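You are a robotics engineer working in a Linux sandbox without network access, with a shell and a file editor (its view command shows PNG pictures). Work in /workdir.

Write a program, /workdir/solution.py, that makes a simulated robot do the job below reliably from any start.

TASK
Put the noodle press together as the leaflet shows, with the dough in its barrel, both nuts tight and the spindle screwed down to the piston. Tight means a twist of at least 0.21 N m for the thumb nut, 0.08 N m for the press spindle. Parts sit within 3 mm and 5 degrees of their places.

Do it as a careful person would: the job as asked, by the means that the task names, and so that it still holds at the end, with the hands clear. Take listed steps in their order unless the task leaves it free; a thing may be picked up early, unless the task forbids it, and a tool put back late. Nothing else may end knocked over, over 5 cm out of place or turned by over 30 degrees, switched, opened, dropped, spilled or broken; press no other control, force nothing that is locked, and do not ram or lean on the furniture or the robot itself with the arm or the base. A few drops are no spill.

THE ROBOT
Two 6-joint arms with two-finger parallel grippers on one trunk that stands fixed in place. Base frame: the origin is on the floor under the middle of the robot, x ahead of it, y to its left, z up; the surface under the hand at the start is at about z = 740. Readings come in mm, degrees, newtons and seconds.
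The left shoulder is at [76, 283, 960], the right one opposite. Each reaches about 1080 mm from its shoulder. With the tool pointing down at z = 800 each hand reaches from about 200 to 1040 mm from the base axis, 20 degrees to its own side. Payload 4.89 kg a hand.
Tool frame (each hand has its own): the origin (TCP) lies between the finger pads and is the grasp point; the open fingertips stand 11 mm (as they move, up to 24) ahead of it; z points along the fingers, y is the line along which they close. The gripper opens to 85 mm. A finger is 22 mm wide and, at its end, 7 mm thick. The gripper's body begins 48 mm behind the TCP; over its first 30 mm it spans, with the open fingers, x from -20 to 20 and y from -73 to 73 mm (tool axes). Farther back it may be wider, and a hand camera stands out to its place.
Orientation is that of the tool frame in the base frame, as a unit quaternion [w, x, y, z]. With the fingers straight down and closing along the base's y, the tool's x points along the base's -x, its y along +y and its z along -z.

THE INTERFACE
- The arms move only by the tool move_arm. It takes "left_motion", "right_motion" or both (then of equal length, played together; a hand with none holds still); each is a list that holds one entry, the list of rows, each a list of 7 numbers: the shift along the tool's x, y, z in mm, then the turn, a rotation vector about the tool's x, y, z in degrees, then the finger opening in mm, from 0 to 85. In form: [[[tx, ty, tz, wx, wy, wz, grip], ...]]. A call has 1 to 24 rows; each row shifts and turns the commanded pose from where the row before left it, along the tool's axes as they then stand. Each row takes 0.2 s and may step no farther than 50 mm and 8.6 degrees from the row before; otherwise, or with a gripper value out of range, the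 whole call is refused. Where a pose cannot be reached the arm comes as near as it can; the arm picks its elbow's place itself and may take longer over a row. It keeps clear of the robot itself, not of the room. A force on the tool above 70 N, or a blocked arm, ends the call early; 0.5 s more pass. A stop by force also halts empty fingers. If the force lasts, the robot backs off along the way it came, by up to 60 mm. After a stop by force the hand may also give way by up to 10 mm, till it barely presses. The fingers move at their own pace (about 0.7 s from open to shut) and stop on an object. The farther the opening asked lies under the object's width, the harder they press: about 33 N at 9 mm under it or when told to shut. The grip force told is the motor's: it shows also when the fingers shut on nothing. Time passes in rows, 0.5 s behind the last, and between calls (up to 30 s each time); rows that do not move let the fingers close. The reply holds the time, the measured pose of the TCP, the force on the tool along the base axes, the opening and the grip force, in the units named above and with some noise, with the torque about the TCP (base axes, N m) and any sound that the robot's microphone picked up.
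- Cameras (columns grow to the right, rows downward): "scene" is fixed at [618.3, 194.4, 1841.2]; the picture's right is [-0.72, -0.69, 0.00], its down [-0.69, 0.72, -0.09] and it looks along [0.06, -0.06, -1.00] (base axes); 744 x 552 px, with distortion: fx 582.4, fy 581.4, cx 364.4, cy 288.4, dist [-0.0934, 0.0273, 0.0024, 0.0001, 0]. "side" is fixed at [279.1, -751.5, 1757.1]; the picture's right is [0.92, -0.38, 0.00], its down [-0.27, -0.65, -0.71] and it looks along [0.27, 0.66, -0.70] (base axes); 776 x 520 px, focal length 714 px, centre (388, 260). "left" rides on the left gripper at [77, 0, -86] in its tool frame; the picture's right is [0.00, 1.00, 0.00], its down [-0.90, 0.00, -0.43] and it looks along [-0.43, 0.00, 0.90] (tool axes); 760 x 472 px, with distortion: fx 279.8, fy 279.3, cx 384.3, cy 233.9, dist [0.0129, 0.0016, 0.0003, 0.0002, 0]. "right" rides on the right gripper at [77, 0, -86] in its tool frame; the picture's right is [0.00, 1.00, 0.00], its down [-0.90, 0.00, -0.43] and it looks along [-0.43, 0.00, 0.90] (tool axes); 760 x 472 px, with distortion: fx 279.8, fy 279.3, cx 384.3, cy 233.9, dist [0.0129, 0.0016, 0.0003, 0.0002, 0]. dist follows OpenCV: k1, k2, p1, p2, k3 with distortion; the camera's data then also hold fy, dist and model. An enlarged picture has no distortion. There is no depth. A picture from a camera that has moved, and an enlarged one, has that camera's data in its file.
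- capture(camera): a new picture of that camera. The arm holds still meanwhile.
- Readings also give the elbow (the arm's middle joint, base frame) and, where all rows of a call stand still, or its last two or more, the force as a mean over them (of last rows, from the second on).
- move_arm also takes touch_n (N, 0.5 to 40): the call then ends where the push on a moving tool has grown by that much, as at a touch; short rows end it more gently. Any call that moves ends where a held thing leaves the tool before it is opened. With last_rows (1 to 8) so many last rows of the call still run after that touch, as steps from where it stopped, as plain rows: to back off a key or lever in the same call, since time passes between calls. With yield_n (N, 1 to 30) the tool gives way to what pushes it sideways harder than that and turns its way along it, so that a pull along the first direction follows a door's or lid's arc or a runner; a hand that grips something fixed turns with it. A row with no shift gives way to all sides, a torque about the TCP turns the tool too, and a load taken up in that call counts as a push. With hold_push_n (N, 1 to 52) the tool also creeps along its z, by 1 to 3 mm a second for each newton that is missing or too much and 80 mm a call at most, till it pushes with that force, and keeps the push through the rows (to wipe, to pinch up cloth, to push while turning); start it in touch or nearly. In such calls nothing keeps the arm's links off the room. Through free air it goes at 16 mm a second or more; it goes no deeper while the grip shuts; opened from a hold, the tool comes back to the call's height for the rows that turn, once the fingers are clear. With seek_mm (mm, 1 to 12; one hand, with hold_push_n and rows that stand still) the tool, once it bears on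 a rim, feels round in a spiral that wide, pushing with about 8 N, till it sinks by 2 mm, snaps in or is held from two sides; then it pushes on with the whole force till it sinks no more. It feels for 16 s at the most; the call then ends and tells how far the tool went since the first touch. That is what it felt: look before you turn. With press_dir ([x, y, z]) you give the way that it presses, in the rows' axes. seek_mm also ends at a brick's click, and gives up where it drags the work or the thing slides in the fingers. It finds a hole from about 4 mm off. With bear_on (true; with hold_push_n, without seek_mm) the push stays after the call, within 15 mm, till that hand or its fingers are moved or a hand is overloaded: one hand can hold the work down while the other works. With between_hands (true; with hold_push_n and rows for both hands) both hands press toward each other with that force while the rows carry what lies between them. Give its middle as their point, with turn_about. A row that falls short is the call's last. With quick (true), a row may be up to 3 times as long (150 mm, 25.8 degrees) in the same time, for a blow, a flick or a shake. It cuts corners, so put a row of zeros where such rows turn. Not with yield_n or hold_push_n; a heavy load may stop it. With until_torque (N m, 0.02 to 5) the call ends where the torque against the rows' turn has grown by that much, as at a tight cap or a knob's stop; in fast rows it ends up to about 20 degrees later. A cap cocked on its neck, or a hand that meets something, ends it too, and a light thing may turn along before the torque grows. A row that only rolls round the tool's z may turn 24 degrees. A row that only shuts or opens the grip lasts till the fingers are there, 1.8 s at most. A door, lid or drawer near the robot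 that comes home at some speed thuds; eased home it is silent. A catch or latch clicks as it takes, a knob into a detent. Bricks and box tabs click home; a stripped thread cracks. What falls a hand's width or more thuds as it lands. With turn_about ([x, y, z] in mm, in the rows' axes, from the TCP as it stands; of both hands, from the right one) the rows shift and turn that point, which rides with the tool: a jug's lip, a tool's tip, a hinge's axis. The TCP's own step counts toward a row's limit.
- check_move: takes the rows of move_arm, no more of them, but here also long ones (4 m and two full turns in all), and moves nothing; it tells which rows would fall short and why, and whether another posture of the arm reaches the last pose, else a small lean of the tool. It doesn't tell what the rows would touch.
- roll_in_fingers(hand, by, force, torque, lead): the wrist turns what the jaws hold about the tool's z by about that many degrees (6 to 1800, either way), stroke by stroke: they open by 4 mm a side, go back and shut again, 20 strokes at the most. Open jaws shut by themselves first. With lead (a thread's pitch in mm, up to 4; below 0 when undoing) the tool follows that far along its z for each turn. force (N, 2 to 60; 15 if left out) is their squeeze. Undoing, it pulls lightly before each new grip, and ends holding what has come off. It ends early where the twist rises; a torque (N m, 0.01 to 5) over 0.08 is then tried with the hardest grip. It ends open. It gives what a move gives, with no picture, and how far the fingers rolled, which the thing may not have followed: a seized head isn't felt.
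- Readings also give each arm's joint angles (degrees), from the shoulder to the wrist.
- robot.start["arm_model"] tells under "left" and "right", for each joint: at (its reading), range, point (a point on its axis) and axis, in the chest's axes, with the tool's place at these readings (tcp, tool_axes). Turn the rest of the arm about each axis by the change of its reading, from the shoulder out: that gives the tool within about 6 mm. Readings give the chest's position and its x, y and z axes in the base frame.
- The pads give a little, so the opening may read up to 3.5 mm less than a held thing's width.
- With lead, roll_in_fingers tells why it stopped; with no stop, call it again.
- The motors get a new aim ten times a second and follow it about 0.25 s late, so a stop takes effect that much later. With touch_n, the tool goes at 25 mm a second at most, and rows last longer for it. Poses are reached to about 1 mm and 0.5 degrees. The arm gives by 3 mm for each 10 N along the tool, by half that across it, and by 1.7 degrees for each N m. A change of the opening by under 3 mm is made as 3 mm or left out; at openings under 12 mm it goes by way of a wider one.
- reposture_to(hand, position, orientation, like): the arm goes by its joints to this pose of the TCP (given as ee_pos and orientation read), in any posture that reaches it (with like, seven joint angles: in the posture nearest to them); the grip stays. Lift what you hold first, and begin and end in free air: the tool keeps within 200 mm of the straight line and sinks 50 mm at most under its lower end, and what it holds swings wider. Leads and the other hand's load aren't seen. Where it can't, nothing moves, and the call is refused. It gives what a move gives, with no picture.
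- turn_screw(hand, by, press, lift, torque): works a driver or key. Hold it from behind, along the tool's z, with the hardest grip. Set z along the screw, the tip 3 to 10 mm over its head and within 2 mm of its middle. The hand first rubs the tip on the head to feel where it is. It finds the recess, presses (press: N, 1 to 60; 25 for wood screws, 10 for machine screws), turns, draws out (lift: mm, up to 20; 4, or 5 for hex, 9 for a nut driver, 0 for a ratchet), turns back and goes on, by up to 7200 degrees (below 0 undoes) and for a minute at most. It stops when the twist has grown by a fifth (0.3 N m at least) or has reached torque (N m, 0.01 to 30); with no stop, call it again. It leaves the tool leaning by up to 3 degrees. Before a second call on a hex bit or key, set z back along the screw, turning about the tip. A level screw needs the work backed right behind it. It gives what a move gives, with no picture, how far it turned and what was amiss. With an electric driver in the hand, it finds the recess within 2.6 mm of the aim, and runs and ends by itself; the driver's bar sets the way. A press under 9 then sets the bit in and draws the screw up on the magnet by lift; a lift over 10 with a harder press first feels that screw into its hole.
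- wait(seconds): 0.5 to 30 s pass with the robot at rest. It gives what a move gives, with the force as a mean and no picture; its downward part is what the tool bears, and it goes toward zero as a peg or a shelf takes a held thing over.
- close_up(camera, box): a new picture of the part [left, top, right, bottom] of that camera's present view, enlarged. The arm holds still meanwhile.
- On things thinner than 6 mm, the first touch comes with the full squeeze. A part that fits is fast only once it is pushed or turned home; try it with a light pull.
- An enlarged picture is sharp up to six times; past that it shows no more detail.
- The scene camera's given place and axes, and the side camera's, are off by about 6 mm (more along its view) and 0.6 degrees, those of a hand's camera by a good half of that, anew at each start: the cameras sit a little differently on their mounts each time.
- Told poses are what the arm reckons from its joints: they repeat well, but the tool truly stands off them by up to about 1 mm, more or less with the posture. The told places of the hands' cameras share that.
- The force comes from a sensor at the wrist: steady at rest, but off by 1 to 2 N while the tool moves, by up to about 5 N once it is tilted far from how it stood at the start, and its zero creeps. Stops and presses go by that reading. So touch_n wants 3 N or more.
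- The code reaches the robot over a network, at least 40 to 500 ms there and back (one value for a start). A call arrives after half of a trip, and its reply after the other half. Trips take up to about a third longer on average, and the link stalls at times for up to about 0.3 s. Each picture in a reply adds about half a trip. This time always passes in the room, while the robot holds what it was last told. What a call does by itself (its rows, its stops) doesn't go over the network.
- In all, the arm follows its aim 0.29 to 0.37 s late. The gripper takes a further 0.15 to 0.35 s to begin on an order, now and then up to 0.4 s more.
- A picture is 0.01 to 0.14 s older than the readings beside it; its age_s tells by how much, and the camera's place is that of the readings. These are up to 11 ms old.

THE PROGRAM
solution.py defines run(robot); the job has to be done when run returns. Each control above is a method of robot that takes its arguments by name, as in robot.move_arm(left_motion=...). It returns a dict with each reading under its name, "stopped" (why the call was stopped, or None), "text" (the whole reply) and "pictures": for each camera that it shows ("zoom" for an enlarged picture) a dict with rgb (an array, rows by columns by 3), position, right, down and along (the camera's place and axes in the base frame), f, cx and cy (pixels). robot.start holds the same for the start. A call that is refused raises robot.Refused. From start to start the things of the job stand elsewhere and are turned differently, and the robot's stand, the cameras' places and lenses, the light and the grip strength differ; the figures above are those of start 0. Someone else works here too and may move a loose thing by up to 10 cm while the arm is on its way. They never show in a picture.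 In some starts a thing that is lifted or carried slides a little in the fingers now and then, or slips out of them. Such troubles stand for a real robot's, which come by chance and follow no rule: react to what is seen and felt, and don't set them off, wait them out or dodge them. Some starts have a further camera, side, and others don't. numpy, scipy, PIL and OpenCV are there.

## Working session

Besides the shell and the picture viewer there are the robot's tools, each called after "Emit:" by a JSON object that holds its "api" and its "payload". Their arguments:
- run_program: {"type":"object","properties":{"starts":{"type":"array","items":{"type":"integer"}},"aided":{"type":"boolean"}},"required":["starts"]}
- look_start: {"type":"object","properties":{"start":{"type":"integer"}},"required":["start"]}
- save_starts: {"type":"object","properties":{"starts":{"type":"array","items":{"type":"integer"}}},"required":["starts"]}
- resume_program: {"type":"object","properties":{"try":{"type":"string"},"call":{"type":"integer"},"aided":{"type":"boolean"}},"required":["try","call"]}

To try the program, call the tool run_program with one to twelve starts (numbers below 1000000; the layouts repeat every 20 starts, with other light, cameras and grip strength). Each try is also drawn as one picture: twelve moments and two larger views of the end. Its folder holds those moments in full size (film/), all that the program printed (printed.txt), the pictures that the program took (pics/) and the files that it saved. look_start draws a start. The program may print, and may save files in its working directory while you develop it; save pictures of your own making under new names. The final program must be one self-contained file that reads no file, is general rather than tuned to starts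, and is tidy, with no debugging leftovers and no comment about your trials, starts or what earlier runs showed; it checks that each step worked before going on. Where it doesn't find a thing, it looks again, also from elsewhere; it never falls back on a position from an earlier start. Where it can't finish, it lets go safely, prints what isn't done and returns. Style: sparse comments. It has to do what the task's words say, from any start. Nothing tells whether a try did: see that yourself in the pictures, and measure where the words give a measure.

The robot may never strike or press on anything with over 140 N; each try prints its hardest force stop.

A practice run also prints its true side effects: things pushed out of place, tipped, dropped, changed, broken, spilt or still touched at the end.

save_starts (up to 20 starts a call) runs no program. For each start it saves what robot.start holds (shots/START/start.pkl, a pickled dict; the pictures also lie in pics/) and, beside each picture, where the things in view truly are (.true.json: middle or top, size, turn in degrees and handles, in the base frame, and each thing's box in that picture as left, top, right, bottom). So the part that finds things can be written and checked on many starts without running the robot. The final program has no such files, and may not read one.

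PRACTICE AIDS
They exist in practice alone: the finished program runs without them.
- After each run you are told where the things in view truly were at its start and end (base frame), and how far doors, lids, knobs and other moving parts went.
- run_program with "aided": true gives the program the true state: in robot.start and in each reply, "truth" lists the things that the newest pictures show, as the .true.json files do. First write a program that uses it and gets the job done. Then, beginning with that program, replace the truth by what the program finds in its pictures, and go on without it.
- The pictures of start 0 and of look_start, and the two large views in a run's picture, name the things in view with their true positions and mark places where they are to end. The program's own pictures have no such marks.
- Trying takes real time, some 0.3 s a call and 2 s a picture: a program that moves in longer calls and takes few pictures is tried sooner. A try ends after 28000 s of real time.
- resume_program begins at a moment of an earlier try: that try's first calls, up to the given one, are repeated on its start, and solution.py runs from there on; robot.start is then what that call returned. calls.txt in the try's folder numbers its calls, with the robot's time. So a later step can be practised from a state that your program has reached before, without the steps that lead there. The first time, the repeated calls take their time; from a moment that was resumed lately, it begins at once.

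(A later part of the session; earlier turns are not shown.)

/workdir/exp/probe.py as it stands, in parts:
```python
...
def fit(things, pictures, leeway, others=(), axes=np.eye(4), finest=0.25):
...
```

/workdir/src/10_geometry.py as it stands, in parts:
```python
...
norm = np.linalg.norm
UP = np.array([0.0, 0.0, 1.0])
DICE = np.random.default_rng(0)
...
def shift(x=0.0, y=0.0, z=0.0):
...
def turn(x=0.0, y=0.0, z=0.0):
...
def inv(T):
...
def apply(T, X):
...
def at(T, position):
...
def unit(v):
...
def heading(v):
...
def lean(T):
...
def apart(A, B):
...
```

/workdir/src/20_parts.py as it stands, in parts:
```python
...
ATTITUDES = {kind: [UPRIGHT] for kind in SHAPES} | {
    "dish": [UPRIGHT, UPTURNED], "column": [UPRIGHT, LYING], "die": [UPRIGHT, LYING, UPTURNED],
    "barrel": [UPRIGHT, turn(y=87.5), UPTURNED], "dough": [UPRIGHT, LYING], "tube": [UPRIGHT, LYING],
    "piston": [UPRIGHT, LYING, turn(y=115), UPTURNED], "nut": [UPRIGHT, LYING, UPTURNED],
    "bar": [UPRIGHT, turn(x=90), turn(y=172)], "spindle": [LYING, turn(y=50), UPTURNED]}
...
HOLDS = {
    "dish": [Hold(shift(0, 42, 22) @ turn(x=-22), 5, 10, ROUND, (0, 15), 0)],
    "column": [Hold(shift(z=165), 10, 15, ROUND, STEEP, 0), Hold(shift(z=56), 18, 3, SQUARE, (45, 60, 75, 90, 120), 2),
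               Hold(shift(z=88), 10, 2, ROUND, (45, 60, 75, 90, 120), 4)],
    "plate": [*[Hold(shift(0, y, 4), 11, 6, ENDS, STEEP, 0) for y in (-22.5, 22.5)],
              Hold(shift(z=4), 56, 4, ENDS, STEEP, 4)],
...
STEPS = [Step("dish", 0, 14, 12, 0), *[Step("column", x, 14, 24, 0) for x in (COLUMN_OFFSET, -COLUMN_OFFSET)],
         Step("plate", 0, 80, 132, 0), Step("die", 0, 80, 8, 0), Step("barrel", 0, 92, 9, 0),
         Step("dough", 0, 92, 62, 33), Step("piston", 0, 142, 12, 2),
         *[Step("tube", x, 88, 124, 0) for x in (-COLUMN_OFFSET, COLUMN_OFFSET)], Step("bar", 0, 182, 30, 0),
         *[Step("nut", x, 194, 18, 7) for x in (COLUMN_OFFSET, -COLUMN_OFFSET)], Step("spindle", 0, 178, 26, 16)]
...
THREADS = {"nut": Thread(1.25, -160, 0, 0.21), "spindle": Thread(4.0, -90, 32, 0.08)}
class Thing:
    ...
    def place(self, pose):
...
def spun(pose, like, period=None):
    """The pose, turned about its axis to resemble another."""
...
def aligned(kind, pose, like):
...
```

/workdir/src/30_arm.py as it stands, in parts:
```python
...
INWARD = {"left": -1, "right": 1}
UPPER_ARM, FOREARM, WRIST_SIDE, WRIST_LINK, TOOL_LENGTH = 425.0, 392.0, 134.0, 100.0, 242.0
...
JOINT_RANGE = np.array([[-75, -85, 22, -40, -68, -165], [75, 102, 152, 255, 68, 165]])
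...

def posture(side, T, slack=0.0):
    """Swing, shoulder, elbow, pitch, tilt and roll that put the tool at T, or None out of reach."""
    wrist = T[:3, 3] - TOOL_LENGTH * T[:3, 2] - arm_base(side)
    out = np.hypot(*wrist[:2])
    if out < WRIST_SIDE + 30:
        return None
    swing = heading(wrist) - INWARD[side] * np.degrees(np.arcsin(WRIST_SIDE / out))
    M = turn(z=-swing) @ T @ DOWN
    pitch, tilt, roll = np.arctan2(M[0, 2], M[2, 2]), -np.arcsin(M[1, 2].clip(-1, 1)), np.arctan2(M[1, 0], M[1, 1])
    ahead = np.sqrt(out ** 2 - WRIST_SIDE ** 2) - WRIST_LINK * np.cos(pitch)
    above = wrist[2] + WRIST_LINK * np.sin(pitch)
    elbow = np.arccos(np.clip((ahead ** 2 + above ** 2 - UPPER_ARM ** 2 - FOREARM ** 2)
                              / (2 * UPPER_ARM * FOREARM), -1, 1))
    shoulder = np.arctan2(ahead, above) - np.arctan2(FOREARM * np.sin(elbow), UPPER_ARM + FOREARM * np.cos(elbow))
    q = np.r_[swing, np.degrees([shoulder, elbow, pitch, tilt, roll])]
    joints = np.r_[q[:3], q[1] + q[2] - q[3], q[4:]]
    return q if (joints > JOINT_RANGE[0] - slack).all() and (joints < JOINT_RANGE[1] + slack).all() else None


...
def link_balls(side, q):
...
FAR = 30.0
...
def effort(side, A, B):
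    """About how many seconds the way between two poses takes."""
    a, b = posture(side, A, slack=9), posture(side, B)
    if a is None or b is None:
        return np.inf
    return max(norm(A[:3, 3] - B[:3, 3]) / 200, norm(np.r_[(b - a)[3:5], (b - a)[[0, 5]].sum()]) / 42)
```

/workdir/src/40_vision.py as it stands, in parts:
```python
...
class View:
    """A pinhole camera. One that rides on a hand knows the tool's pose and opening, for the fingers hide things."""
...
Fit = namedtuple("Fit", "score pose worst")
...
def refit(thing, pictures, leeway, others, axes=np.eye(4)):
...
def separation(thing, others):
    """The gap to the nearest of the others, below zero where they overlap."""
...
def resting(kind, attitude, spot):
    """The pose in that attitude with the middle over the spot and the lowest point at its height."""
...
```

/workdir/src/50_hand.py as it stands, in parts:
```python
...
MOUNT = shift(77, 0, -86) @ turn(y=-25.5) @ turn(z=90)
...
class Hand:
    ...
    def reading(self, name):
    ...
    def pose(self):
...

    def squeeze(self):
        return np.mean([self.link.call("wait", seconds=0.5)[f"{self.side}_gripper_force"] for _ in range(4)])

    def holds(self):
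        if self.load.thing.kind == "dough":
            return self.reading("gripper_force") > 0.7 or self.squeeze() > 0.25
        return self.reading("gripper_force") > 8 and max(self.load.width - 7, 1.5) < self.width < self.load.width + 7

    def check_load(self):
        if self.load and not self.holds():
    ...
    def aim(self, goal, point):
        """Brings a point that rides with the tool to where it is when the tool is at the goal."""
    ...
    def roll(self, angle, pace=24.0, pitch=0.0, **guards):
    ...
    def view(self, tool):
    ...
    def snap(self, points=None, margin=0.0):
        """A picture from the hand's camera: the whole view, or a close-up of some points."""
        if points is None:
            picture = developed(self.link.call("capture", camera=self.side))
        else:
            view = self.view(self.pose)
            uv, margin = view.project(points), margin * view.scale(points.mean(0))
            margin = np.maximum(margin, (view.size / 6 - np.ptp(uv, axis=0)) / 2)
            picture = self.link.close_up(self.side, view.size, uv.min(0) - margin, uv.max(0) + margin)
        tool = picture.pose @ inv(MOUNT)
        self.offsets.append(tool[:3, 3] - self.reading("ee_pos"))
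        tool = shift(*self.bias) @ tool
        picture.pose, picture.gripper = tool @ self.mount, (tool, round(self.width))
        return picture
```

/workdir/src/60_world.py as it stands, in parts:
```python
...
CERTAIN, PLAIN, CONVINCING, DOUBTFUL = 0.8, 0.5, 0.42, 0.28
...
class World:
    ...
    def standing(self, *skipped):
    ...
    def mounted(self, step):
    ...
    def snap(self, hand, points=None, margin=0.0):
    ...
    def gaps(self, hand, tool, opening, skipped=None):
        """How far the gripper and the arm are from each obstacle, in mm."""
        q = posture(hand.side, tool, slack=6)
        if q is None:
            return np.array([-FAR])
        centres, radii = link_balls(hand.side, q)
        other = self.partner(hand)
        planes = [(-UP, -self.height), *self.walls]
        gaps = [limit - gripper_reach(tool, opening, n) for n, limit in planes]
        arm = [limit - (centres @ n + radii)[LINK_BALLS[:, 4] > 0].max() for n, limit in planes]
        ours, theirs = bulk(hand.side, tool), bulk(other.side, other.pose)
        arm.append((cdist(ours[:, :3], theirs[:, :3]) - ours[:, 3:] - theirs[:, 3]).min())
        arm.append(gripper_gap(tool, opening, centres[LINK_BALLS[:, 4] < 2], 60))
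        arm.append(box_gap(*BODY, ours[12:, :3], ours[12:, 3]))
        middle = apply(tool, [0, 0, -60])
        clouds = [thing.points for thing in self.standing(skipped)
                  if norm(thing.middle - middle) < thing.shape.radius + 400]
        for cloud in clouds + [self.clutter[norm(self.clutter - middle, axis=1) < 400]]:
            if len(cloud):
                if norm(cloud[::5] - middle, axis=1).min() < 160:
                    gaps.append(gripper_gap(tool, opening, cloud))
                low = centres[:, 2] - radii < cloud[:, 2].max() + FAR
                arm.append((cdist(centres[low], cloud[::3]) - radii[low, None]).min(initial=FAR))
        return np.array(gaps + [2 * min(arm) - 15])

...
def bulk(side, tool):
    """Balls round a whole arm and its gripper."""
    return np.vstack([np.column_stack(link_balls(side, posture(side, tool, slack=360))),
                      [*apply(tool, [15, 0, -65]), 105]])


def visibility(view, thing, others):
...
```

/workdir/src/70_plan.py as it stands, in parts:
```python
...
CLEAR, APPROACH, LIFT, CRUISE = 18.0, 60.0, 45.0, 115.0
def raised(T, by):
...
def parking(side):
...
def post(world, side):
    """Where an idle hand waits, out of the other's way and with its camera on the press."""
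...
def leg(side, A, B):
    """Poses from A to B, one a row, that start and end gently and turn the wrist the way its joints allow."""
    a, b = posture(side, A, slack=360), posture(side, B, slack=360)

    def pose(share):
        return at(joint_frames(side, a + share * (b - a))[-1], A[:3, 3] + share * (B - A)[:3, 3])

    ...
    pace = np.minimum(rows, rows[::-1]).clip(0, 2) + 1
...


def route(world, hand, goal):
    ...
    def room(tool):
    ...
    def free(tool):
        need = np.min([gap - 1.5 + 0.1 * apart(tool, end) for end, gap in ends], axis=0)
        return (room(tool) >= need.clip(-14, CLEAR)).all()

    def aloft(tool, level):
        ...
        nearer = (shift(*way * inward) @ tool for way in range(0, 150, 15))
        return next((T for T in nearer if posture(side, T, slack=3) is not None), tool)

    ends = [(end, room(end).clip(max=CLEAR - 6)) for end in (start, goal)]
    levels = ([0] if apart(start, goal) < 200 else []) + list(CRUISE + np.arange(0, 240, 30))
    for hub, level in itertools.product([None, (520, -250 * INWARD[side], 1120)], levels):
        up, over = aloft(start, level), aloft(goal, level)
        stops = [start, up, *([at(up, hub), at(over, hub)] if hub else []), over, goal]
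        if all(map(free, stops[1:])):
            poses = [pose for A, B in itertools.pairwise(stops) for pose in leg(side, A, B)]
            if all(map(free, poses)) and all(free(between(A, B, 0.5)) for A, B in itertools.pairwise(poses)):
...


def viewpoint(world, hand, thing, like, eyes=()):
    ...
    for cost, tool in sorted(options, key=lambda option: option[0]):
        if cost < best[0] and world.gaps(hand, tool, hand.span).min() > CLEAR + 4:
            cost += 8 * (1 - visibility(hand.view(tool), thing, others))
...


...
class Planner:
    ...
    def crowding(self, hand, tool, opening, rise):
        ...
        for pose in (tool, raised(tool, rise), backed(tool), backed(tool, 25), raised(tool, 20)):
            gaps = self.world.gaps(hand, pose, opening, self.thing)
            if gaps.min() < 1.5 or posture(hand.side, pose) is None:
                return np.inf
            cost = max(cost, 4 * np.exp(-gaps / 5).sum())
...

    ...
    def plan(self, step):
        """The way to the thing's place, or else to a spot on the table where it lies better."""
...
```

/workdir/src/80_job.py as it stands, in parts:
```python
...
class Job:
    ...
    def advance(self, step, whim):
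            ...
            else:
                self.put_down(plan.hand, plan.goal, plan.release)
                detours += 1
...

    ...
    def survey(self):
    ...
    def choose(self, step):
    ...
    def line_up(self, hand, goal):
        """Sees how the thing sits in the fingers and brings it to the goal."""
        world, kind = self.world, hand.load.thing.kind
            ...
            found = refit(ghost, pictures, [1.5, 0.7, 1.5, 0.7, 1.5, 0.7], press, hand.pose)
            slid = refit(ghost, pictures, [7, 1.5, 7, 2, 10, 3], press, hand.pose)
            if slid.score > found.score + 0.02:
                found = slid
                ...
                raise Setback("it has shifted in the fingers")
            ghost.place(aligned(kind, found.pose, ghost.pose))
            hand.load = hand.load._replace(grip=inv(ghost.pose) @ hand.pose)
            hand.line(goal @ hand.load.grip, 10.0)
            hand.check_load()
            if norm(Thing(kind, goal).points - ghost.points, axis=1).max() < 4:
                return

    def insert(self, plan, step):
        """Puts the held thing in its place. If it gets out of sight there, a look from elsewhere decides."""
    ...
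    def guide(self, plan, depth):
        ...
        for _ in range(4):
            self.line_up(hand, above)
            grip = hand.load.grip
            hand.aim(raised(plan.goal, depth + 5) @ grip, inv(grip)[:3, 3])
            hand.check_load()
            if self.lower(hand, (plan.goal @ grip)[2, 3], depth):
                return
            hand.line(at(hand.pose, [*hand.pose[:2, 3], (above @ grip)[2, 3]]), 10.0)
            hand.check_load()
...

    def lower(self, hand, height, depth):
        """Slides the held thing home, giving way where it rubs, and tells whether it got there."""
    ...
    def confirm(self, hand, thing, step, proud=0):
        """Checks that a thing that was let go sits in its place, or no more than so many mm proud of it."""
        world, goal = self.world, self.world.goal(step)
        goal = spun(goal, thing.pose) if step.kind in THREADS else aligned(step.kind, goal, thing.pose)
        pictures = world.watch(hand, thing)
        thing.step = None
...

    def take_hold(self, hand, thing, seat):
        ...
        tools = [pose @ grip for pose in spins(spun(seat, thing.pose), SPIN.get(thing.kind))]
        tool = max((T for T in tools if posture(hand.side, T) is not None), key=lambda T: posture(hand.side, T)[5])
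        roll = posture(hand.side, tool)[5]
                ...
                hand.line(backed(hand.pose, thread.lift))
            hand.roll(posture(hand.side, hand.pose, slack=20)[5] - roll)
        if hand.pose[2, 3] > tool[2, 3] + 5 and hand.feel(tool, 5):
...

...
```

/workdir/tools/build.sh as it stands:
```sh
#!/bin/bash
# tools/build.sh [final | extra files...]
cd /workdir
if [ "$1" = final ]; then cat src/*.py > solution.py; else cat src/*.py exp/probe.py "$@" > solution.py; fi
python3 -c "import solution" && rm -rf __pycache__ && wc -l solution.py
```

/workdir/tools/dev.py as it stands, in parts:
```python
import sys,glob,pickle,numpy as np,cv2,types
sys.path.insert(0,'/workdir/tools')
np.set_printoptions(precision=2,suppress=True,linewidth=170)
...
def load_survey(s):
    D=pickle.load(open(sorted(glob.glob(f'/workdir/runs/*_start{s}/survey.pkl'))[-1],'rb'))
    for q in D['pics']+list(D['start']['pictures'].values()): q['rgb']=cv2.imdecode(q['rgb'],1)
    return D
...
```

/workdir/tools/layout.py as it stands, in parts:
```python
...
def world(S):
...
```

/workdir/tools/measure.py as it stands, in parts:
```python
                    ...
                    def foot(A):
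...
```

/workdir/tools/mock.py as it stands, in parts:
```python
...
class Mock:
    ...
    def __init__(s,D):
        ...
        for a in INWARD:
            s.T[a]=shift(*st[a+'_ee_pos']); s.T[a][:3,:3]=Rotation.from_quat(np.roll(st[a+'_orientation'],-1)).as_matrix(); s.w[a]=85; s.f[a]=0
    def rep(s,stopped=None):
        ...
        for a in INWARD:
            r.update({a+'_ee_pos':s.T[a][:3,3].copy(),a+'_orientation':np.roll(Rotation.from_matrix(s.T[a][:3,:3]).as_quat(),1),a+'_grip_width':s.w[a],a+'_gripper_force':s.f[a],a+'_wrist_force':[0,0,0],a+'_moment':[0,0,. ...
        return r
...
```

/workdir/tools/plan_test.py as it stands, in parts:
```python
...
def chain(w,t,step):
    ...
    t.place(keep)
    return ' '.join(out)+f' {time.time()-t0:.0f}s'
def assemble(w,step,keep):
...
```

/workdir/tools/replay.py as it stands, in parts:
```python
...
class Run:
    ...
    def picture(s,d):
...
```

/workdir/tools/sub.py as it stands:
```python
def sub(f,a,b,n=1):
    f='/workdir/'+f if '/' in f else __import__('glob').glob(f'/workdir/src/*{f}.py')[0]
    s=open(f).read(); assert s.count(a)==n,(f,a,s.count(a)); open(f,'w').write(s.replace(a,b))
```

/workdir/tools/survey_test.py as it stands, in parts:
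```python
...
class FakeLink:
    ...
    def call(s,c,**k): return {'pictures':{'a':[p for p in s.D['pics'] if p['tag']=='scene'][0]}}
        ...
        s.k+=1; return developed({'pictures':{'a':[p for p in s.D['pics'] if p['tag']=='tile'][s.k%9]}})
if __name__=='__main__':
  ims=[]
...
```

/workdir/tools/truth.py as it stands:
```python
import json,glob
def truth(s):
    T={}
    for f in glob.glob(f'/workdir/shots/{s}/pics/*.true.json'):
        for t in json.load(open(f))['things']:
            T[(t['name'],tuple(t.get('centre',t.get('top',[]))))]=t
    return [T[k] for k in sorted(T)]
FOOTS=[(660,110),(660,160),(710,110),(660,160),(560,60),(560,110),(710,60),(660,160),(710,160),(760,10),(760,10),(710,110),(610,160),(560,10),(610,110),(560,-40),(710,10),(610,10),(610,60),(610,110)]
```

View /workdir/view/a.png

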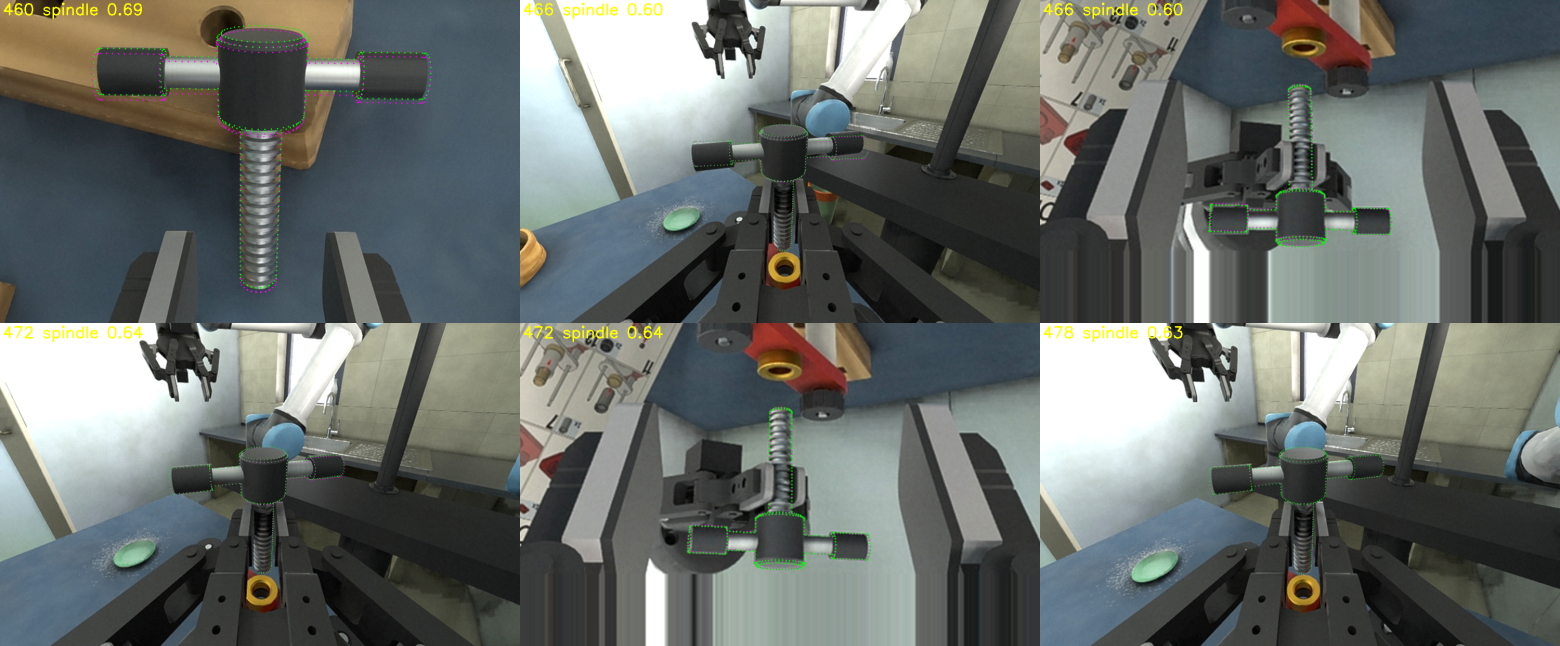

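```bash
cd /workdir; cat > /tmp/e.py <<'E'
import sys; sys.path.insert(0,'/workdir/tools')
from sub import sub
sub('arm','''def posture(side, T, slack=0.0):
    """Swing, shoulder, elbow, pitch, tilt and roll that put the tool at T, or None out of reach."""''','''def posture(side, T):
    """Swing, shoulder, elbow, pitch, tilt and roll that put the tool at T. Out of reach the elbow is straight."""''')
sub('arm','''    out = np.hypot(*wrist[:2])
    if out < WRIST_SIDE + 30:
        return None
''','''    out = max(np.hypot(*wrist[:2]), WRIST_SIDE + 30)
''')
sub('arm','''(2 * UPPER_ARM * FOREARM), -1, 1))
''','''(2 * UPPER_ARM * FOREARM), -1, 1)) * (out > WRIST_SIDE + 30)
''')
sub('arm','''    q = np.r_[swing, np.degrees([shoulder, elbow, pitch, tilt, roll])]
    joints = np.r_[q[:3], q[1] + q[2] - q[3], q[4:]]
    return q if (joints > JOINT_RANGE[0] - slack).all() and (joints < JOINT_RANGE[1] + slack).all() else None
''','''    return np.r_[swing, np.degrees([shoulder, elbow, pitch, tilt, roll])]


def spare(side, T):
    """How many degrees are left to the joint that is nearest to its limit."""
    q = posture(side, T)
    joints = np.r_[q[:3], q[1] + q[2] - q[3], q[4:]]
    return np.minimum(joints - JOINT_RANGE[0], JOINT_RANGE[1] - joints).min()
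''')
sub('arm','''    a, b = posture(side, A, slack=9), posture(side, B)
    if a is None or b is None:
        return np.inf
    return max(norm(A[:3, 3] - B[:3, 3]) / 200, norm(np.r_[(b - a)[3:5], (b - a)[[0, 5]].sum()]) / 42)
''','''    change = posture(side, B) - posture(side, A)
    return max(norm(A[:3, 3] - B[:3, 3]) / 200, norm([*change[3:5], change[0] + change[5]]) / 42)
''')
sub('world','''        q = posture(hand.side, tool, slack=6)
        if q is None:
            return np.array([-FAR])
        centres, radii = link_balls(hand.side, q)
''','''        centres, radii = link_balls(hand.side, posture(hand.side, tool))
''')
sub('world','posture(side, tool, slack=360)','posture(side, tool)')
sub('plan','posture(side, A, slack=360), posture(side, B, slack=360)','posture(side, A), posture(side, B)')
sub('plan','''        return (room(tool) >= need.clip(-14, CLEAR)).all()
''','''        limit = min(-6, spare(side, start) - 1 + 0.1 * apart(tool, start))
        return spare(side, tool) > limit and (room(tool) >= need.clip(-14, CLEAR)).all()
''')
sub('plan','if posture(side, T, slack=3) is not None), tool)','if spare(side, T) > -3), tool)')
sub('plan','''    ends = [(end, room(end).clip(max=CLEAR - 6)) for end in (start, goal)]
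    levels = ([0] if apart(start, goal) < 200 else []) + list(CRUISE + np.arange(0, 240, 30))
    for hub, level in itertools.product([None, (520, -250 * INWARD[side], 1120)], levels):
        up, over = aloft(start, level), aloft(goal, level)
        stops = [start, up, *([at(up, hub), at(over, hub)] if hub else []), over, goal]
''','''    ends = [(end, room(end).clip(max=CLEAR - 6)) for end in (start, goal)]
    levels = ([0] if apart(start, goal) < 200 else []) + list(CRUISE + np.arange(0, 240, 30))
    for sway, by_hub, level in itertools.product(range(0, 120, 8), (False, True), levels):
        up, over = (aloft(shift(*DICE.normal(0, sway, 2)) @ end, level) for end in (start, goal))
        hub = DICE.normal((520, -250 * INWARD[side], 1120), sway)
        stops = [start, up, *[at(up, hub), at(over, hub)] * by_hub, over, goal]
''')
sub('plan','''        if cost < best[0] and world.gaps(''','''        if cost < best[0] and spare(hand.side, tool) > 0 and world.gaps(''')
sub('plan','''            gaps = self.world.gaps(hand, pose, opening, self.thing)
            if gaps.min() < 1.5 or posture(hand.side, pose) is None:
''','''            if spare(hand.side, pose) < 0 or (gaps := self.world.gaps(hand, pose, opening, self.thing)).min() < 1.5:
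''')
sub('job','if posture(hand.side, T) is not None)','if spare(hand.side, T) > 0)')
sub('job','posture(hand.side, hand.pose, slack=20)','posture(hand.side, hand.pose)')
s=open('/workdir/src/20_parts.py').read()
open('/workdir/src/20_parts.py','w').write(s+'''

def seated(kind, goal, like):
    """Of all the ways in which a thing can sit at the goal, the one nearest to a pose."""
    return spun(goal, like) if kind in THREADS else aligned(kind, goal, like)
''')
sub('job','''        world, goal = self.world, self.world.goal(step)
        goal = spun(goal, thing.pose) if step.kind in THREADS else aligned(step.kind, goal, thing.pose)
''','''        world, goal = self.world, seated(step.kind, self.world.goal(step), thing.pose)
''')
sub('job','''        """Sees how the thing sits in the fingers and brings it to the goal."""''','''        """Sees how the thing sits in the fingers, brings it to the goal, and gives the tool's pose for that."""''')
sub('job','''            slid = refit(ghost, pictures, [7, 1.5, 7, 2, 10, 3], press, hand.pose)
''','''            rolling = 6 * np.abs(hand.load.grip[2, :3])
            slid = refit(ghost, pictures, [7, 1.5, 7, *rolling + [2, 10, 3]], press, hand.pose)
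''')
sub('job','''            ghost.place(aligned(kind, found.pose, ghost.pose))
            hand.load = hand.load._replace(grip=inv(ghost.pose) @ hand.pose)
''','''            hand.load, goal = hand.load._replace(grip=inv(found.pose) @ hand.pose), seated(kind, goal, found.pose)
''')
sub('job','''            if norm(Thing(kind, goal).points - ghost.points, axis=1).max() < 4:
                return
''','''            if norm(apply(goal - found.pose, ghost.shape.points), axis=1).max() < 4:
                break
        return goal @ hand.load.grip
''')
sub('job','''            self.line_up(hand, above)
            grip = hand.load.grip
            hand.aim(raised(plan.goal, depth + 5) @ grip, inv(grip)[:3, 3])
''','''            tool = self.line_up(hand, above)
            hand.aim(raised(tool, -20), inv(hand.load.grip)[:3, 3])
''')
sub('job','self.lower(hand, (plan.goal @ grip)[2, 3], depth)','self.lower(hand, tool[2, 3] - 25 - depth, depth)')
sub('job','hand.line(at(hand.pose, [*hand.pose[:2, 3], (above @ grip)[2, 3]]), 10.0)','hand.line(raised(hand.pose, (tool - hand.pose)[2, 3]), 10.0)')
sub('hand','''    def squeeze(self):
        return np.mean([self.link.call("wait", seconds=0.5)[f"{self.side}_gripper_force"] for _ in range(4)])

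    def holds(self):
        if self.load.thing.kind == "dough":
            return self.reading("gripper_force") > 0.7 or self.squeeze() > 0.25
''','''    def squeeze(self):
        return np.mean([self.link.call("wait", seconds=0.5)[f"{self.side}_gripper_force"] for _ in range(4)])

    def holds(self):
        """Whether the load is still between the fingers. Dough is held too lightly to be felt, so it is looked at."""
        if self.load.thing.kind == "dough":
            ghost = Thing("dough", self.pose @ inv(self.load.grip))
            return fit([ghost], [self.snap()], [3, 1, 4, 1, 6, 1], axes=self.pose, finest=0.6).score > CONVINCING
''')
sub('hand','''        picture.pose, picture.gripper = tool @ self.mount, (tool, round(self.width))
''','''        picture.pose, picture.gripper, picture.table_tone = tool @ self.mount, (tool, round(self.width)), self.table_tone
''')
E
python3 /tmp/e.py; grep -n "slack=" src/*.py; cat > tools/fuzz.py <<'E'
# fuzz.py MODE SEED0 SEED1 : the real job on a kinematic robot with perfect sight. MODE plain | moved | dropped
import sys,time,os,io,contextlib,traceback; sys.path.insert(0,'/workdir/tools')
import dev,layout
from dev import *
class Refused(Exception): pass
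class Mock:
    Refused=Refused; want=0
    def __init__(s): s.T={a:parking(a) for a in INWARD}; s.w=dict.fromkeys(INWARD,85); s.f=dict.fromkeys(INWARD,0); s.turned=0
    def rep(s,stopped=None):
        r={'stopped':stopped}
        for a in INWARD: r.update({a+'_ee_pos':s.T[a][:3,3].copy(),a+'_orientation':np.roll(Rotation.from_matrix(s.T[a][:3,:3]).as_quat(),1),a+'_grip_width':s.w[a],a+'_gripper_force':s.f[a],a+'_wrist_force':[0,0,0],a+'_moment':[0,0,.4*(s.f[a]>0)]})
        return r
    def wait(s,seconds): return s.rep()
    def capture(s,camera):
        C=s.T[camera]@MOUNT; return {'pictures':{'a':dict(C=C)}}
    def move_arm(s,left_motion=None,right_motion=None,touch_n=None,until_torque=None):
        a='left' if left_motion else 'right'; rows=(left_motion or right_motion)[0]; assert 1<=len(rows)<=24
        for r in rows:
            assert norm(r[:3])<=50 and (norm(r[3:6])<=8.6 or (r[3]==r[4]==0 and abs(r[5])<=24)) and 0<=r[6]<=85,r
            s.T[a]=s.T[a]@shift(*r[:3])@turn(*r[3:6])
            if spare(a,s.T[a])<-8: out.append('REACH')
        s.w[a]=max(r[6],s.want); s.f[a]=30*(r[6]<s.want)
        if until_torque:
            s.turned+=1
            if s.turned%2==0: return s.rep('torque')
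        return s.rep()
dev.developed=lambda r: View(r['pictures']['a']['C'],np.array([[280,0,380],[0,280,236],[0,0,1.]]),(760,472))
dev.fit=lambda things,*a,**k: Fit(.9,things[0].pose,.9)
Hand.snap=lambda h,*a: h.view(h.pose)
World.snap=lambda w,h,*a: h.view(h.pose)
World.overhead=lambda w:None; World.follow_press=lambda w,p:True; World.refresh=lambda *a:None; Job.glance=lambda *a:None
def measure(w,t,ps):
    v=[visibility(p,t,w.standing(t)) for p in ps]
    if min(v)<.55: out.append(f'VIS{min(v):.1f}')
World.measure=measure
def wrapm(cls,name,before=None,after=None):
    f=getattr(cls,name)
    def g(*a,**k):
        if before: before(*a,**k)
        r=f(*a,**k)
        if after: after(*a,**k)
        return r
    setattr(cls,name,g)
def onpick(j,p,t,rise):
    R.want=p.width; R.last=t; out.append(f"{p.hand.side[0]}{p.cost:.0f}t{180-lean(p.tool):.0f}/{180-lean(p.goal@p.grip):.0f}w{p.width}"+('' if p.final else f'>R{lean(p.goal):.0f}'))
def settle(j,*a):
    t=R.last; l=lean(t.pose); att=min(ATTITUDES[t.kind],key=lambda A:abs(lean(A)-{('die',75):0,('bar',50):0,('bar',128):90}.get((t.kind,round(l)),l)))
    t.place(resting(t.kind,turn(*unit(np.cross(t.pose[:3,2],UP))*(l-lean(att)))@t.pose,[*t.middle[:2],740]))
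wrapm(Job,'pick',onpick); wrapm(Job,'put_down',after=settle); wrapm(Job,'tighten',lambda j,t:setattr(R,'want',HOLDS[t.kind][-1].width))
def disturb(w,t,mode,rng):
    tree=cKDTree(w.clutter[:,:2])
    for _ in range(300):
        a=rng.uniform(0,360)
        if mode=='moved':
            if t.kind in('column','dough','plate') or t.points[:,2].min()>742 or lean(t.pose)%90>3 and lean(t.pose)%90<87: return
            g=Thing(t.kind,shift(*apply(turn(z=a),[rng.uniform(40,100),0,0]))@t.pose)
        else:
            spot=t.middle+rng.uniform()*(w.foot.middle-t.middle)+rng.normal(0,70,3); A=ATTITUDES[t.kind]
            A=A[0] if t.kind=='dish' else A[0] if t.kind=='spindle' else A[rng.integers(len(A))]
            g=Thing(t.kind,resting(t.kind,turn(z=a)@A,[*spot[:2],740]))
        if separation(g,w.standing(t))>(8 if mode=='moved' else 0) and tree.query(g.points[:,:2])[0].min()>10 and cv2.pointPolygonTest(np.float32(w.corners[:,:2]),g.middle[:2],True)>20:
            return t.place(g.pose)
def trial(mode,seed):
    global R,out
    S=20+seed%20; rng=np.random.default_rng(seed); R=Mock(); j=Job(R); w=j.world; L=layout.world(S); out=[]; t0=time.time()
    w.corners,w.spots,w.clutter,w.walls=L.corners,L.spots,L.clutter,L.walls
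    for t,u in zip(w.things,L.things): t.place(u.pose)
    for t in w.things:
        if t.kind=='bar' and lean(t.pose)>120: t.place(resting('bar',turn(z=heading(t.pose[:,0])),[*t.middle[:2],756]))
    line=[]
    for step in STEPS:
        out=[]; t=j.choose(step); buf=io.StringIO()
        if mode!='plain': disturb(w,t,mode,rng)
        state=dict(S=S,poses=[u.pose for u in w.things],steps=[u.step and tuple(u.step) for u in w.things],k=w.things.index(t),step=tuple(step)); l=lean(t.pose); t1=time.time()
        with contextlib.redirect_stdout(buf):
            ok=False
            for n in range(2):
                try:
                    if n or not j.calibrated: j.survey()
                    j.advance(step,whim=n); ok=True; break
                except Setback as e: print(e, traceback.extract_tb(e.__traceback__)[-3].name)
        if not ok or buf.getvalue() or len(out)>1:
            line.append(f"\n   {'ok' if ok else 'FAIL'} {STEPS.index(step)} {step.kind}({l:.0f}) {' '.join(dict.fromkeys(out))} {set(buf.getvalue().splitlines()) or ''} {time.time()-t1:.0f}s")
        if not ok:
            pickle.dump(state,open(f'/tmp/fail_{mode}_{seed}_{STEPS.index(step)}.pkl','wb'))
            for h in j.hands: h.load=None; R.T[h.side]=post(w,h.side)
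            w.link.call('wait',seconds=1)
            if not w.mounted(step): t.step=step; t.place(w.goal(step))
    print(mode,seed,f'{time.time()-t0:.0f}s',*line,flush=True)
if __name__=='__main__':
    for seed in range(int(sys.argv[2]),int(sys.argv[3])): trial(sys.argv[1],seed)
E
export OMP_NUM_THREADS=1; (timeout 560 python3 tools/fuzz.py plain 0 10 > /tmp/f1.txt 2>&1 & timeout 560 python3 tools/fuzz.py plain 10 20 > /tmp/f2.txt 2>&1; wait); cat /tmp/f1.txt /tmp/f2.txt | cut -c1-200 | head -70
```

```text
Traceback (most recent call last):
  File "/workdir/tools/fuzz.py", line 91, in <module>
    for seed in range(int(sys.argv[2]),int(sys.argv[3])): trial(sys.argv[1],seed)
                                                          ~~~~~^^^^^^^^^^^^^^^^^^
  File "/workdir/tools/fuzz.py", line 65, in trial
    S=20+seed%20; rng=np.random.default_rng(seed); R=Mock(); j=Job(R); w=j.world; L=layout.world(S); out=[]; t0=time.time()
                                                                                    ~~~~~~~~~~~~^^^
  File "/workdir/tools/layout.py", line 12, in world
    w.recentre(aligned('foot',shift(*FOOTS[S%20],740)@turn(z=-90),w.foot.pose)@inv(w.foot.pose))
    ~~~~~~~~~~^^^^^^^^^^^^^^^^^^^^^^^^^^^^^^^^^^^^^^^^^^^^^^^^^^^^^^^^^^^^^^^^^^^^^^^^^^^^^^^^^^
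  File "/workdir/src/60_world.py", line 115, in recentre
    self.corners, self.spots, self.clutter = (apply(error, X) for X in (self.corners, self.spots, self.clutter))
    ^^^^^^^^^^^^^^^^^^^^^^^^^^^^^^^^^^^^^^
  File "/workdir/src/60_world.py", line 115, in <genexpr>
    self.corners, self.spots, self.clutter = (apply(error, X) for X in (self.corners, self.spots, self.clutter))
                                              ~~~~~^^^^^^^^^^
  File "/workdir/src/10_geometry.py", line 42, in apply
    return np.asarray(X, float) @ T[:3, :3].T + T[:3, 3]
           ~~~~~~~~~~~~~~~~~~~~~^~~~~~~~~~~~~
ValueError: matmul: Input operand 0 does not have enough dimensions (has 0, gufunc core with signature (n?,k),(k,m?)->(n?,m?) requires 1)
Traceback (most recent call last):
  File "/workdir/tools/fuzz.py", line 91, in <module>
    for seed in range(int(sys.argv[2]),int(sys.argv[3])): trial(sys.argv[1],seed)
                                                          ~~~~~^^^^^^^^^^^^^^^^^^
  File "/workdir/tools/fuzz.py", line 65, in trial
    S=20+seed%20; rng=np.random.default_rng(seed); R=Mock(); j=Job(R); w=j.world; L=layout.world(S); out=[]; t0=time.time()
                                                                                    ~~~~~~~~~~~~^^^
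  File "/workdir/tools/layout.py", line 12, in world
    w.recentre(aligned('foot',shift(*FOOTS[S%20],740)@turn(z=-90),w.foot.pose)@inv(w.foot.pose))
    ~~~~~~~~~~^^^^^^^^^^^^^^^^^^^^^^^^^^^^^^^^^^^^^^^^^^^^^^^^^^^^^^^^^^^^^^^^^^^^^^^^^^^^^^^^^^
  File "/workdir/src/60_world.py", line 115, in recentre
    self.corners, self.spots, self.clutter = (apply(error, X) for X in (self.corners, self.spots, self.clutter))
    ^^^^^^^^^^^^^^^^^^^^^^^^^^^^^^^^^^^^^^
  File "/workdir/src/60_world.py", line 115, in <genexpr>
    self.corners, self.spots, self.clutter = (apply(error, X) for X in (self.corners, self.spots, self.clutter))
                                              ~~~~~^^^^^^^^^^
  File "/workdir/src/10_geometry.py", line 42, in apply
    return np.asarray(X, float) @ T[:3, :3].T + T[:3, 3]
           ~~~~~~~~~~~~~~~~~~~~~^~~~~~~~~~~~~
ValueError: matmul: Input operand 0 does not have enough dimensions (has 0, gufunc core with signature (n?,k),(k,m?)->(n?,m?) requires 1)
```

```bash
cd /workdir; rm old/layout*.pkl; export OMP_NUM_THREADS=1; cd tools; python3 -c "
import layout
for S in range(20,40): layout.world(S)"; cd ..; (timeout 500 python3 tools/fuzz.py plain 0 10 > /tmp/f1.txt 2>&1 & timeout 500 python3 tools/fuzz.py plain 10 20 > /tmp/f2.txt 2>&1; wait); cat /tmp/f1.txt /tmp/f2.txt | cut -c1-200 | head -70
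```

```text
plain 0 32s
plain 1 32s
plain 2 42s
plain 3 40s
plain 4 44s
plain 5 43s
plain 6 40s
plain 7 42s
plain 8 42s
plain 9 39s
plain 10 35s
plain 11 32s
plain 12 45s
plain 13 41s
plain 14 43s
plain 15 43s
plain 16 39s
plain 17 47s
plain 18 43s
plain 19 44s
```

```bash
cd /workdir
tools/build.sh; export OMP_NUM_THREADS=1; nohup nice python3 tools/fuzz.py moved 0 40 > /tmp/f1.txt 2>&1 &
nohup nice python3 tools/fuzz.py dropped 0 20 > /tmp/f2.txt 2>&1 &
```

```text
1831 solution.py
```

Emit:
{"api": "run_program", "payload": {"starts": [49,52,55,50], "aided": true}}

```text
start 49: the program ran to its end; ended at 1689 s after 827 calls; force stops 0; side effects: none; picture: runs/021_start49/film.png
truly, at the start (base frame, mm): steel dish middle [566.0, -33.0, 755.0], turned 28.0 degrees; column middle [858.0, 357.0, 847.0], turned -86.0 degrees; spacer tube middle [751.0, -305.0, 787.0], turned -52.0 degrees; column middle [861.0, 302.0, 847.0], turned -86.0 degrees; spacer tube middle [950.0, -354.0, 787.0], turned -65.0 degrees; cradle plate middle [656.0, 291.0, 760.0], turned -101.0 degrees; bridge bar middle [790.0, 241.0, 756.0], turned -101.0 degrees; brass die middle [901.0, -106.0, 750.0], turned 104.0 degrees; barrel middle [602.0, 104.0, 771.0], turned 136.0 degrees; dough roll middle [728.0, -411.0, 769.0], turned -86.0 degrees; piston middle [610.0, -206.0, 758.0], turned 36.0 degrees; thumb nut middle [627.0, -309.0, 748.0], turned 90.0 degrees; thumb nut middle [602.0, -425.0, 748.0], turned 132.0 degrees; press spindle middle [939.0, 359.0, 754.0], turned 77.0 degrees; plate rest middle [698.0, 283.0, 748.0], turned -101.0 degrees; press foot middle [760.0, 10.0, 759.0], turned -90.0 degrees
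truly, at the end (base frame, mm): steel dish middle [760.0, 10.0, 769.0], turned 52.0 degrees; column middle [760.0, -56.0, 853.0], turned -92.0 degrees; spacer tube middle [760.0, -56.0, 875.0], turned 3.0 degrees; column middle [760.0, 76.0, 853.0], turned -92.0 degrees; spacer tube middle [761.0, 76.0, 875.0], turned -109.0 degrees; cradle plate middle [760.0, 11.0, 824.0], turned -90.0 degrees; bridge bar middle [760.0, 10.0, 933.0], turned -91.0 degrees; brass die middle [760.0, 10.0, 830.0], turned 63.0 degrees; barrel middle [760.0, 11.0, 863.0], turned 168.0 degrees; dough roll middle [758.0, 12.0, 857.0], turned 176.0 degrees; piston middle [760.0, 11.0, 900.0], turned 89.0 degrees; thumb nut middle [760.0, 76.0, 942.0], turned -10.0 degrees; thumb nut middle [760.0, -56.0, 942.0], turned -163.0 degrees; press spindle middle [760.0, 10.0, 964.0], turned 166.0 degrees
dough: it is no longer where it was
dough: the dough is not where it was
dough: the nut is not where it was
dough: it is not where it seemed to be
piston: the piston is not where it was
piston: it slipped out of the fingers
spindle: it slipped out of the fingers
The noodle press is put together.

start 52: the program ran to its end; ended at 1308 s after 647 calls; force stops 0; side effects: none; picture: runs/021_start52/film.png
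truly, at the start (base frame, mm): steel dish middle [413.0, -25.0, 755.0], turned 88.0 degrees; column middle [677.0, 535.0, 847.0], turned -97.0 degrees; spacer tube middle [688.0, -41.0, 787.0], turned -80.0 degrees; column middle [671.0, 480.0, 847.0], turned -97.0 degrees; spacer tube middle [562.0, -233.0, 787.0], turned -93.0 degrees; cradle plate middle [462.0, 411.0, 760.0], turned -83.0 degrees; bridge bar middle [512.0, 203.0, 751.0], turned 84.0 degrees; brass die middle [527.0, 3.0, 750.0], turned 178.0 degrees; barrel middle [419.0, 243.0, 771.0], turned 165.0 degrees; dough roll middle [585.0, -115.0, 769.0], turned -125.0 degrees; piston middle [785.0, -76.0, 758.0], turned 147.0 degrees; thumb nut middle [400.0, -114.0, 748.0], turned 81.0 degrees; thumb nut middle [464.0, -141.0, 748.0], turned -56.0 degrees; press spindle middle [778.0, 559.0, 754.0], turned 142.0 degrees; column holder middle [669.0, 465.0, 759.0], turned -97.0 degrees; saucer middle [585.0, -115.0, 746.0], turned -125.0 degrees
truly, at the end (base frame, mm): steel dish middle [609.0, 160.0, 769.0], turned 116.0 degrees; column middle [610.0, 94.0, 853.0], turned -92.0 degrees; spacer tube middle [610.0, 94.0, 875.0], turned -112.0 degrees; column middle [610.0, 226.0, 853.0], turned -92.0 degrees; spacer tube middle [610.0, 227.0, 875.0], turned 176.0 degrees; cradle plate middle [610.0, 160.0, 824.0], turned -90.0 degrees; bridge bar middle [610.0, 160.0, 933.0], turned 90.0 degrees; brass die middle [610.0, 160.0, 830.0], turned -139.0 degrees; barrel middle [610.0, 160.0, 863.0], turned 118.0 degrees; dough roll middle [610.0, 161.0, 857.0], turned -77.0 degrees; piston middle [610.0, 160.0, 900.0], turned -168.0 degrees; thumb nut middle [610.0, 94.0, 942.0], turned -16.0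 degrees; thumb nut middle [610.0, 226.0, 942.0], turned 11.0 degrees; press spindle middle [610.0, 160.0, 964.0], turned -179.0 degrees; plate rest middle [505.0, 416.0, 748.0], turned -84.0 degrees
The noodle press is put together.

start 55: the program ran to its end; ended at 1345 s after 735 calls; force stops 0; side effects: none; picture: runs/021_start55/film.png
truly, at the start (base frame, mm): steel dish middle [489.0, -235.0, 755.0], turned 80.0 degrees; column middle [674.0, 329.0, 847.0], turned -96.0 degrees; spacer tube middle [637.0, -254.0, 787.0], turned -76.0 degrees; column middle [668.0, 274.0, 847.0], turned -96.0 degrees; spacer tube middle [696.0, -374.0, 787.0], turned -98.0 degrees; cradle plate middle [437.0, 235.0, 760.0], turned -91.0 degrees; bridge bar middle [355.0, 188.0, 751.0], turned -93.0 degrees; brass die middle [392.0, 29.0, 750.0], turned -78.0 degrees; barrel middle [672.0, -185.0, 771.0], turned 158.0 degrees; dough roll middle [550.0, -416.0, 769.0], turned -119.0 degrees; piston middle [394.0, -57.0, 758.0], turned 178.0 degrees; thumb nut middle [595.0, -189.0, 748.0], turned 79.0 degrees; thumb nut middle [388.0, -268.0, 748.0], turned 98.0 degrees; press spindle middle [608.0, 172.0, 775.0], turned 20.0 degrees; column holder middle [667.0, 259.0, 759.0], turned -96.0 degrees; plate rest middle [480.0, 235.0, 748.0], turned -91.0 degrees
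truly, at the end (base frame, mm): steel dish middle [559.0, -40.0, 769.0], turned 109.0 degrees; column middle [560.0, -106.0, 853.0], turned -2.0 degrees; spacer tube middle [559.0, -106.0, 875.0], turned -34.0 degrees; column middle [560.0, 26.0, 853.0], turned -92.0 degrees; spacer tube middle [561.0, 26.0, 875.0], turned 173.0 degrees; cradle plate middle [560.0, -41.0, 824.0], turned -90.0 degrees; bridge bar middle [560.0, -40.0, 933.0], turned -90.0 degrees; brass die middle [560.0, -41.0, 830.0], turned -106.0 degrees; barrel middle [561.0, -40.0, 863.0], turned -175.0 degrees; dough roll middle [561.0, -41.0, 857.0], turned 164.0 degrees; piston middle [560.0, -40.0, 900.0], turned 135.0 degrees; thumb nut middle [560.0, 26.0, 942.0], turned -3.0 degrees; thumb nut middle [560.0, -106.0, 942.0], turned 136.0 degrees; press spindle middle [560.0, -40.0, 964.0], turned -15.0 degrees; plate rest middle [480.0, 235.0, 748.0], turned -91.0 degrees
The noodle press is put together.

start 50: the program ran to its end; ended at 1519 s after 723 calls; force stops 0; side effects: none; picture: runs/021_start50/film.png
truly, at the start (base frame, mm): steel dish middle [610.0, -376.0, 755.0], turned -111.0 degrees; column middle [830.0, 386.0, 847.0], turned -91.0 degrees; spacer tube middle [803.0, -252.0, 787.0], turned -72.0 degrees; column middle [830.0, 331.0, 847.0], turned -91.0 degrees; spacer tube middle [855.0, -316.0, 787.0], turned -58.0 degrees; cradle plate middle [579.0, 238.0, 760.0], turned -116.0 degrees; bridge bar middle [704.0, 243.0, 765.0], turned 76.0 degrees; brass die middle [588.0, -193.0, 750.0], turned 80.0 degrees; barrel middle [807.0, -190.0, 771.0], turned -156.0 degrees; dough roll middle [737.0, -335.0, 769.0], turned -80.0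 degrees; piston middle [610.0, -15.0, 758.0], turned 36.0 degrees; thumb nut middle [661.0, -104.0, 748.0], turned -168.0 degrees; thumb nut middle [868.0, -374.0, 748.0], turned -20.0 degrees; press spindle middle [890.0, 241.0, 754.0], turned 100.0 degrees; saucer middle [737.0, -335.0, 746.0], turned -80.0 degrees; plate rest middle [618.0, 219.0, 748.0], turned -116.0 degrees
truly, at the end (base frame, mm): steel dish middle [759.0, 9.0, 769.0], turned -36.0 degrees; column middle [760.0, -56.0, 853.0], turned -92.0 degrees; spacer tube middle [760.0, -56.0, 875.0], turned -117.0 degrees; column middle [760.0, 76.0, 853.0], turned -92.0 degrees; spacer tube middle [760.0, 76.0, 875.0], turned -104.0 degrees; cradle plate middle [760.0, 10.0, 824.0], turned -90.0 degrees; bridge bar middle [760.0, 10.0, 933.0], turned 90.0 degrees; brass die middle [760.0, 10.0, 830.0], turned 124.0 degrees; barrel middle [759.0, 10.0, 863.0], turned -169.0 degrees; dough roll middle [760.0, 11.0, 857.0], turned -156.0 degrees; piston middle [760.0, 10.0, 900.0], turned 79.0 degrees; thumb nut middle [760.0, 76.0, 942.0], turned 119.0 degrees; thumb nut middle [760.0, -56.0, 942.0], turned 30.0 degrees; press spindle middle [890.0, 241.0, 754.0], turned 100.0 degrees
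spindle: no grip on it is free
spindle: no grip on it is free
spindle: no grip on it is free
spindle: no grip on it is free
spindle: no grip on it is free
spindle: no grip on it is free
spindle: no grip on it is free
spindle: no grip on it is free
spindle: no grip on it is free
spindle: no grip on it is free
Not done: spindle
```

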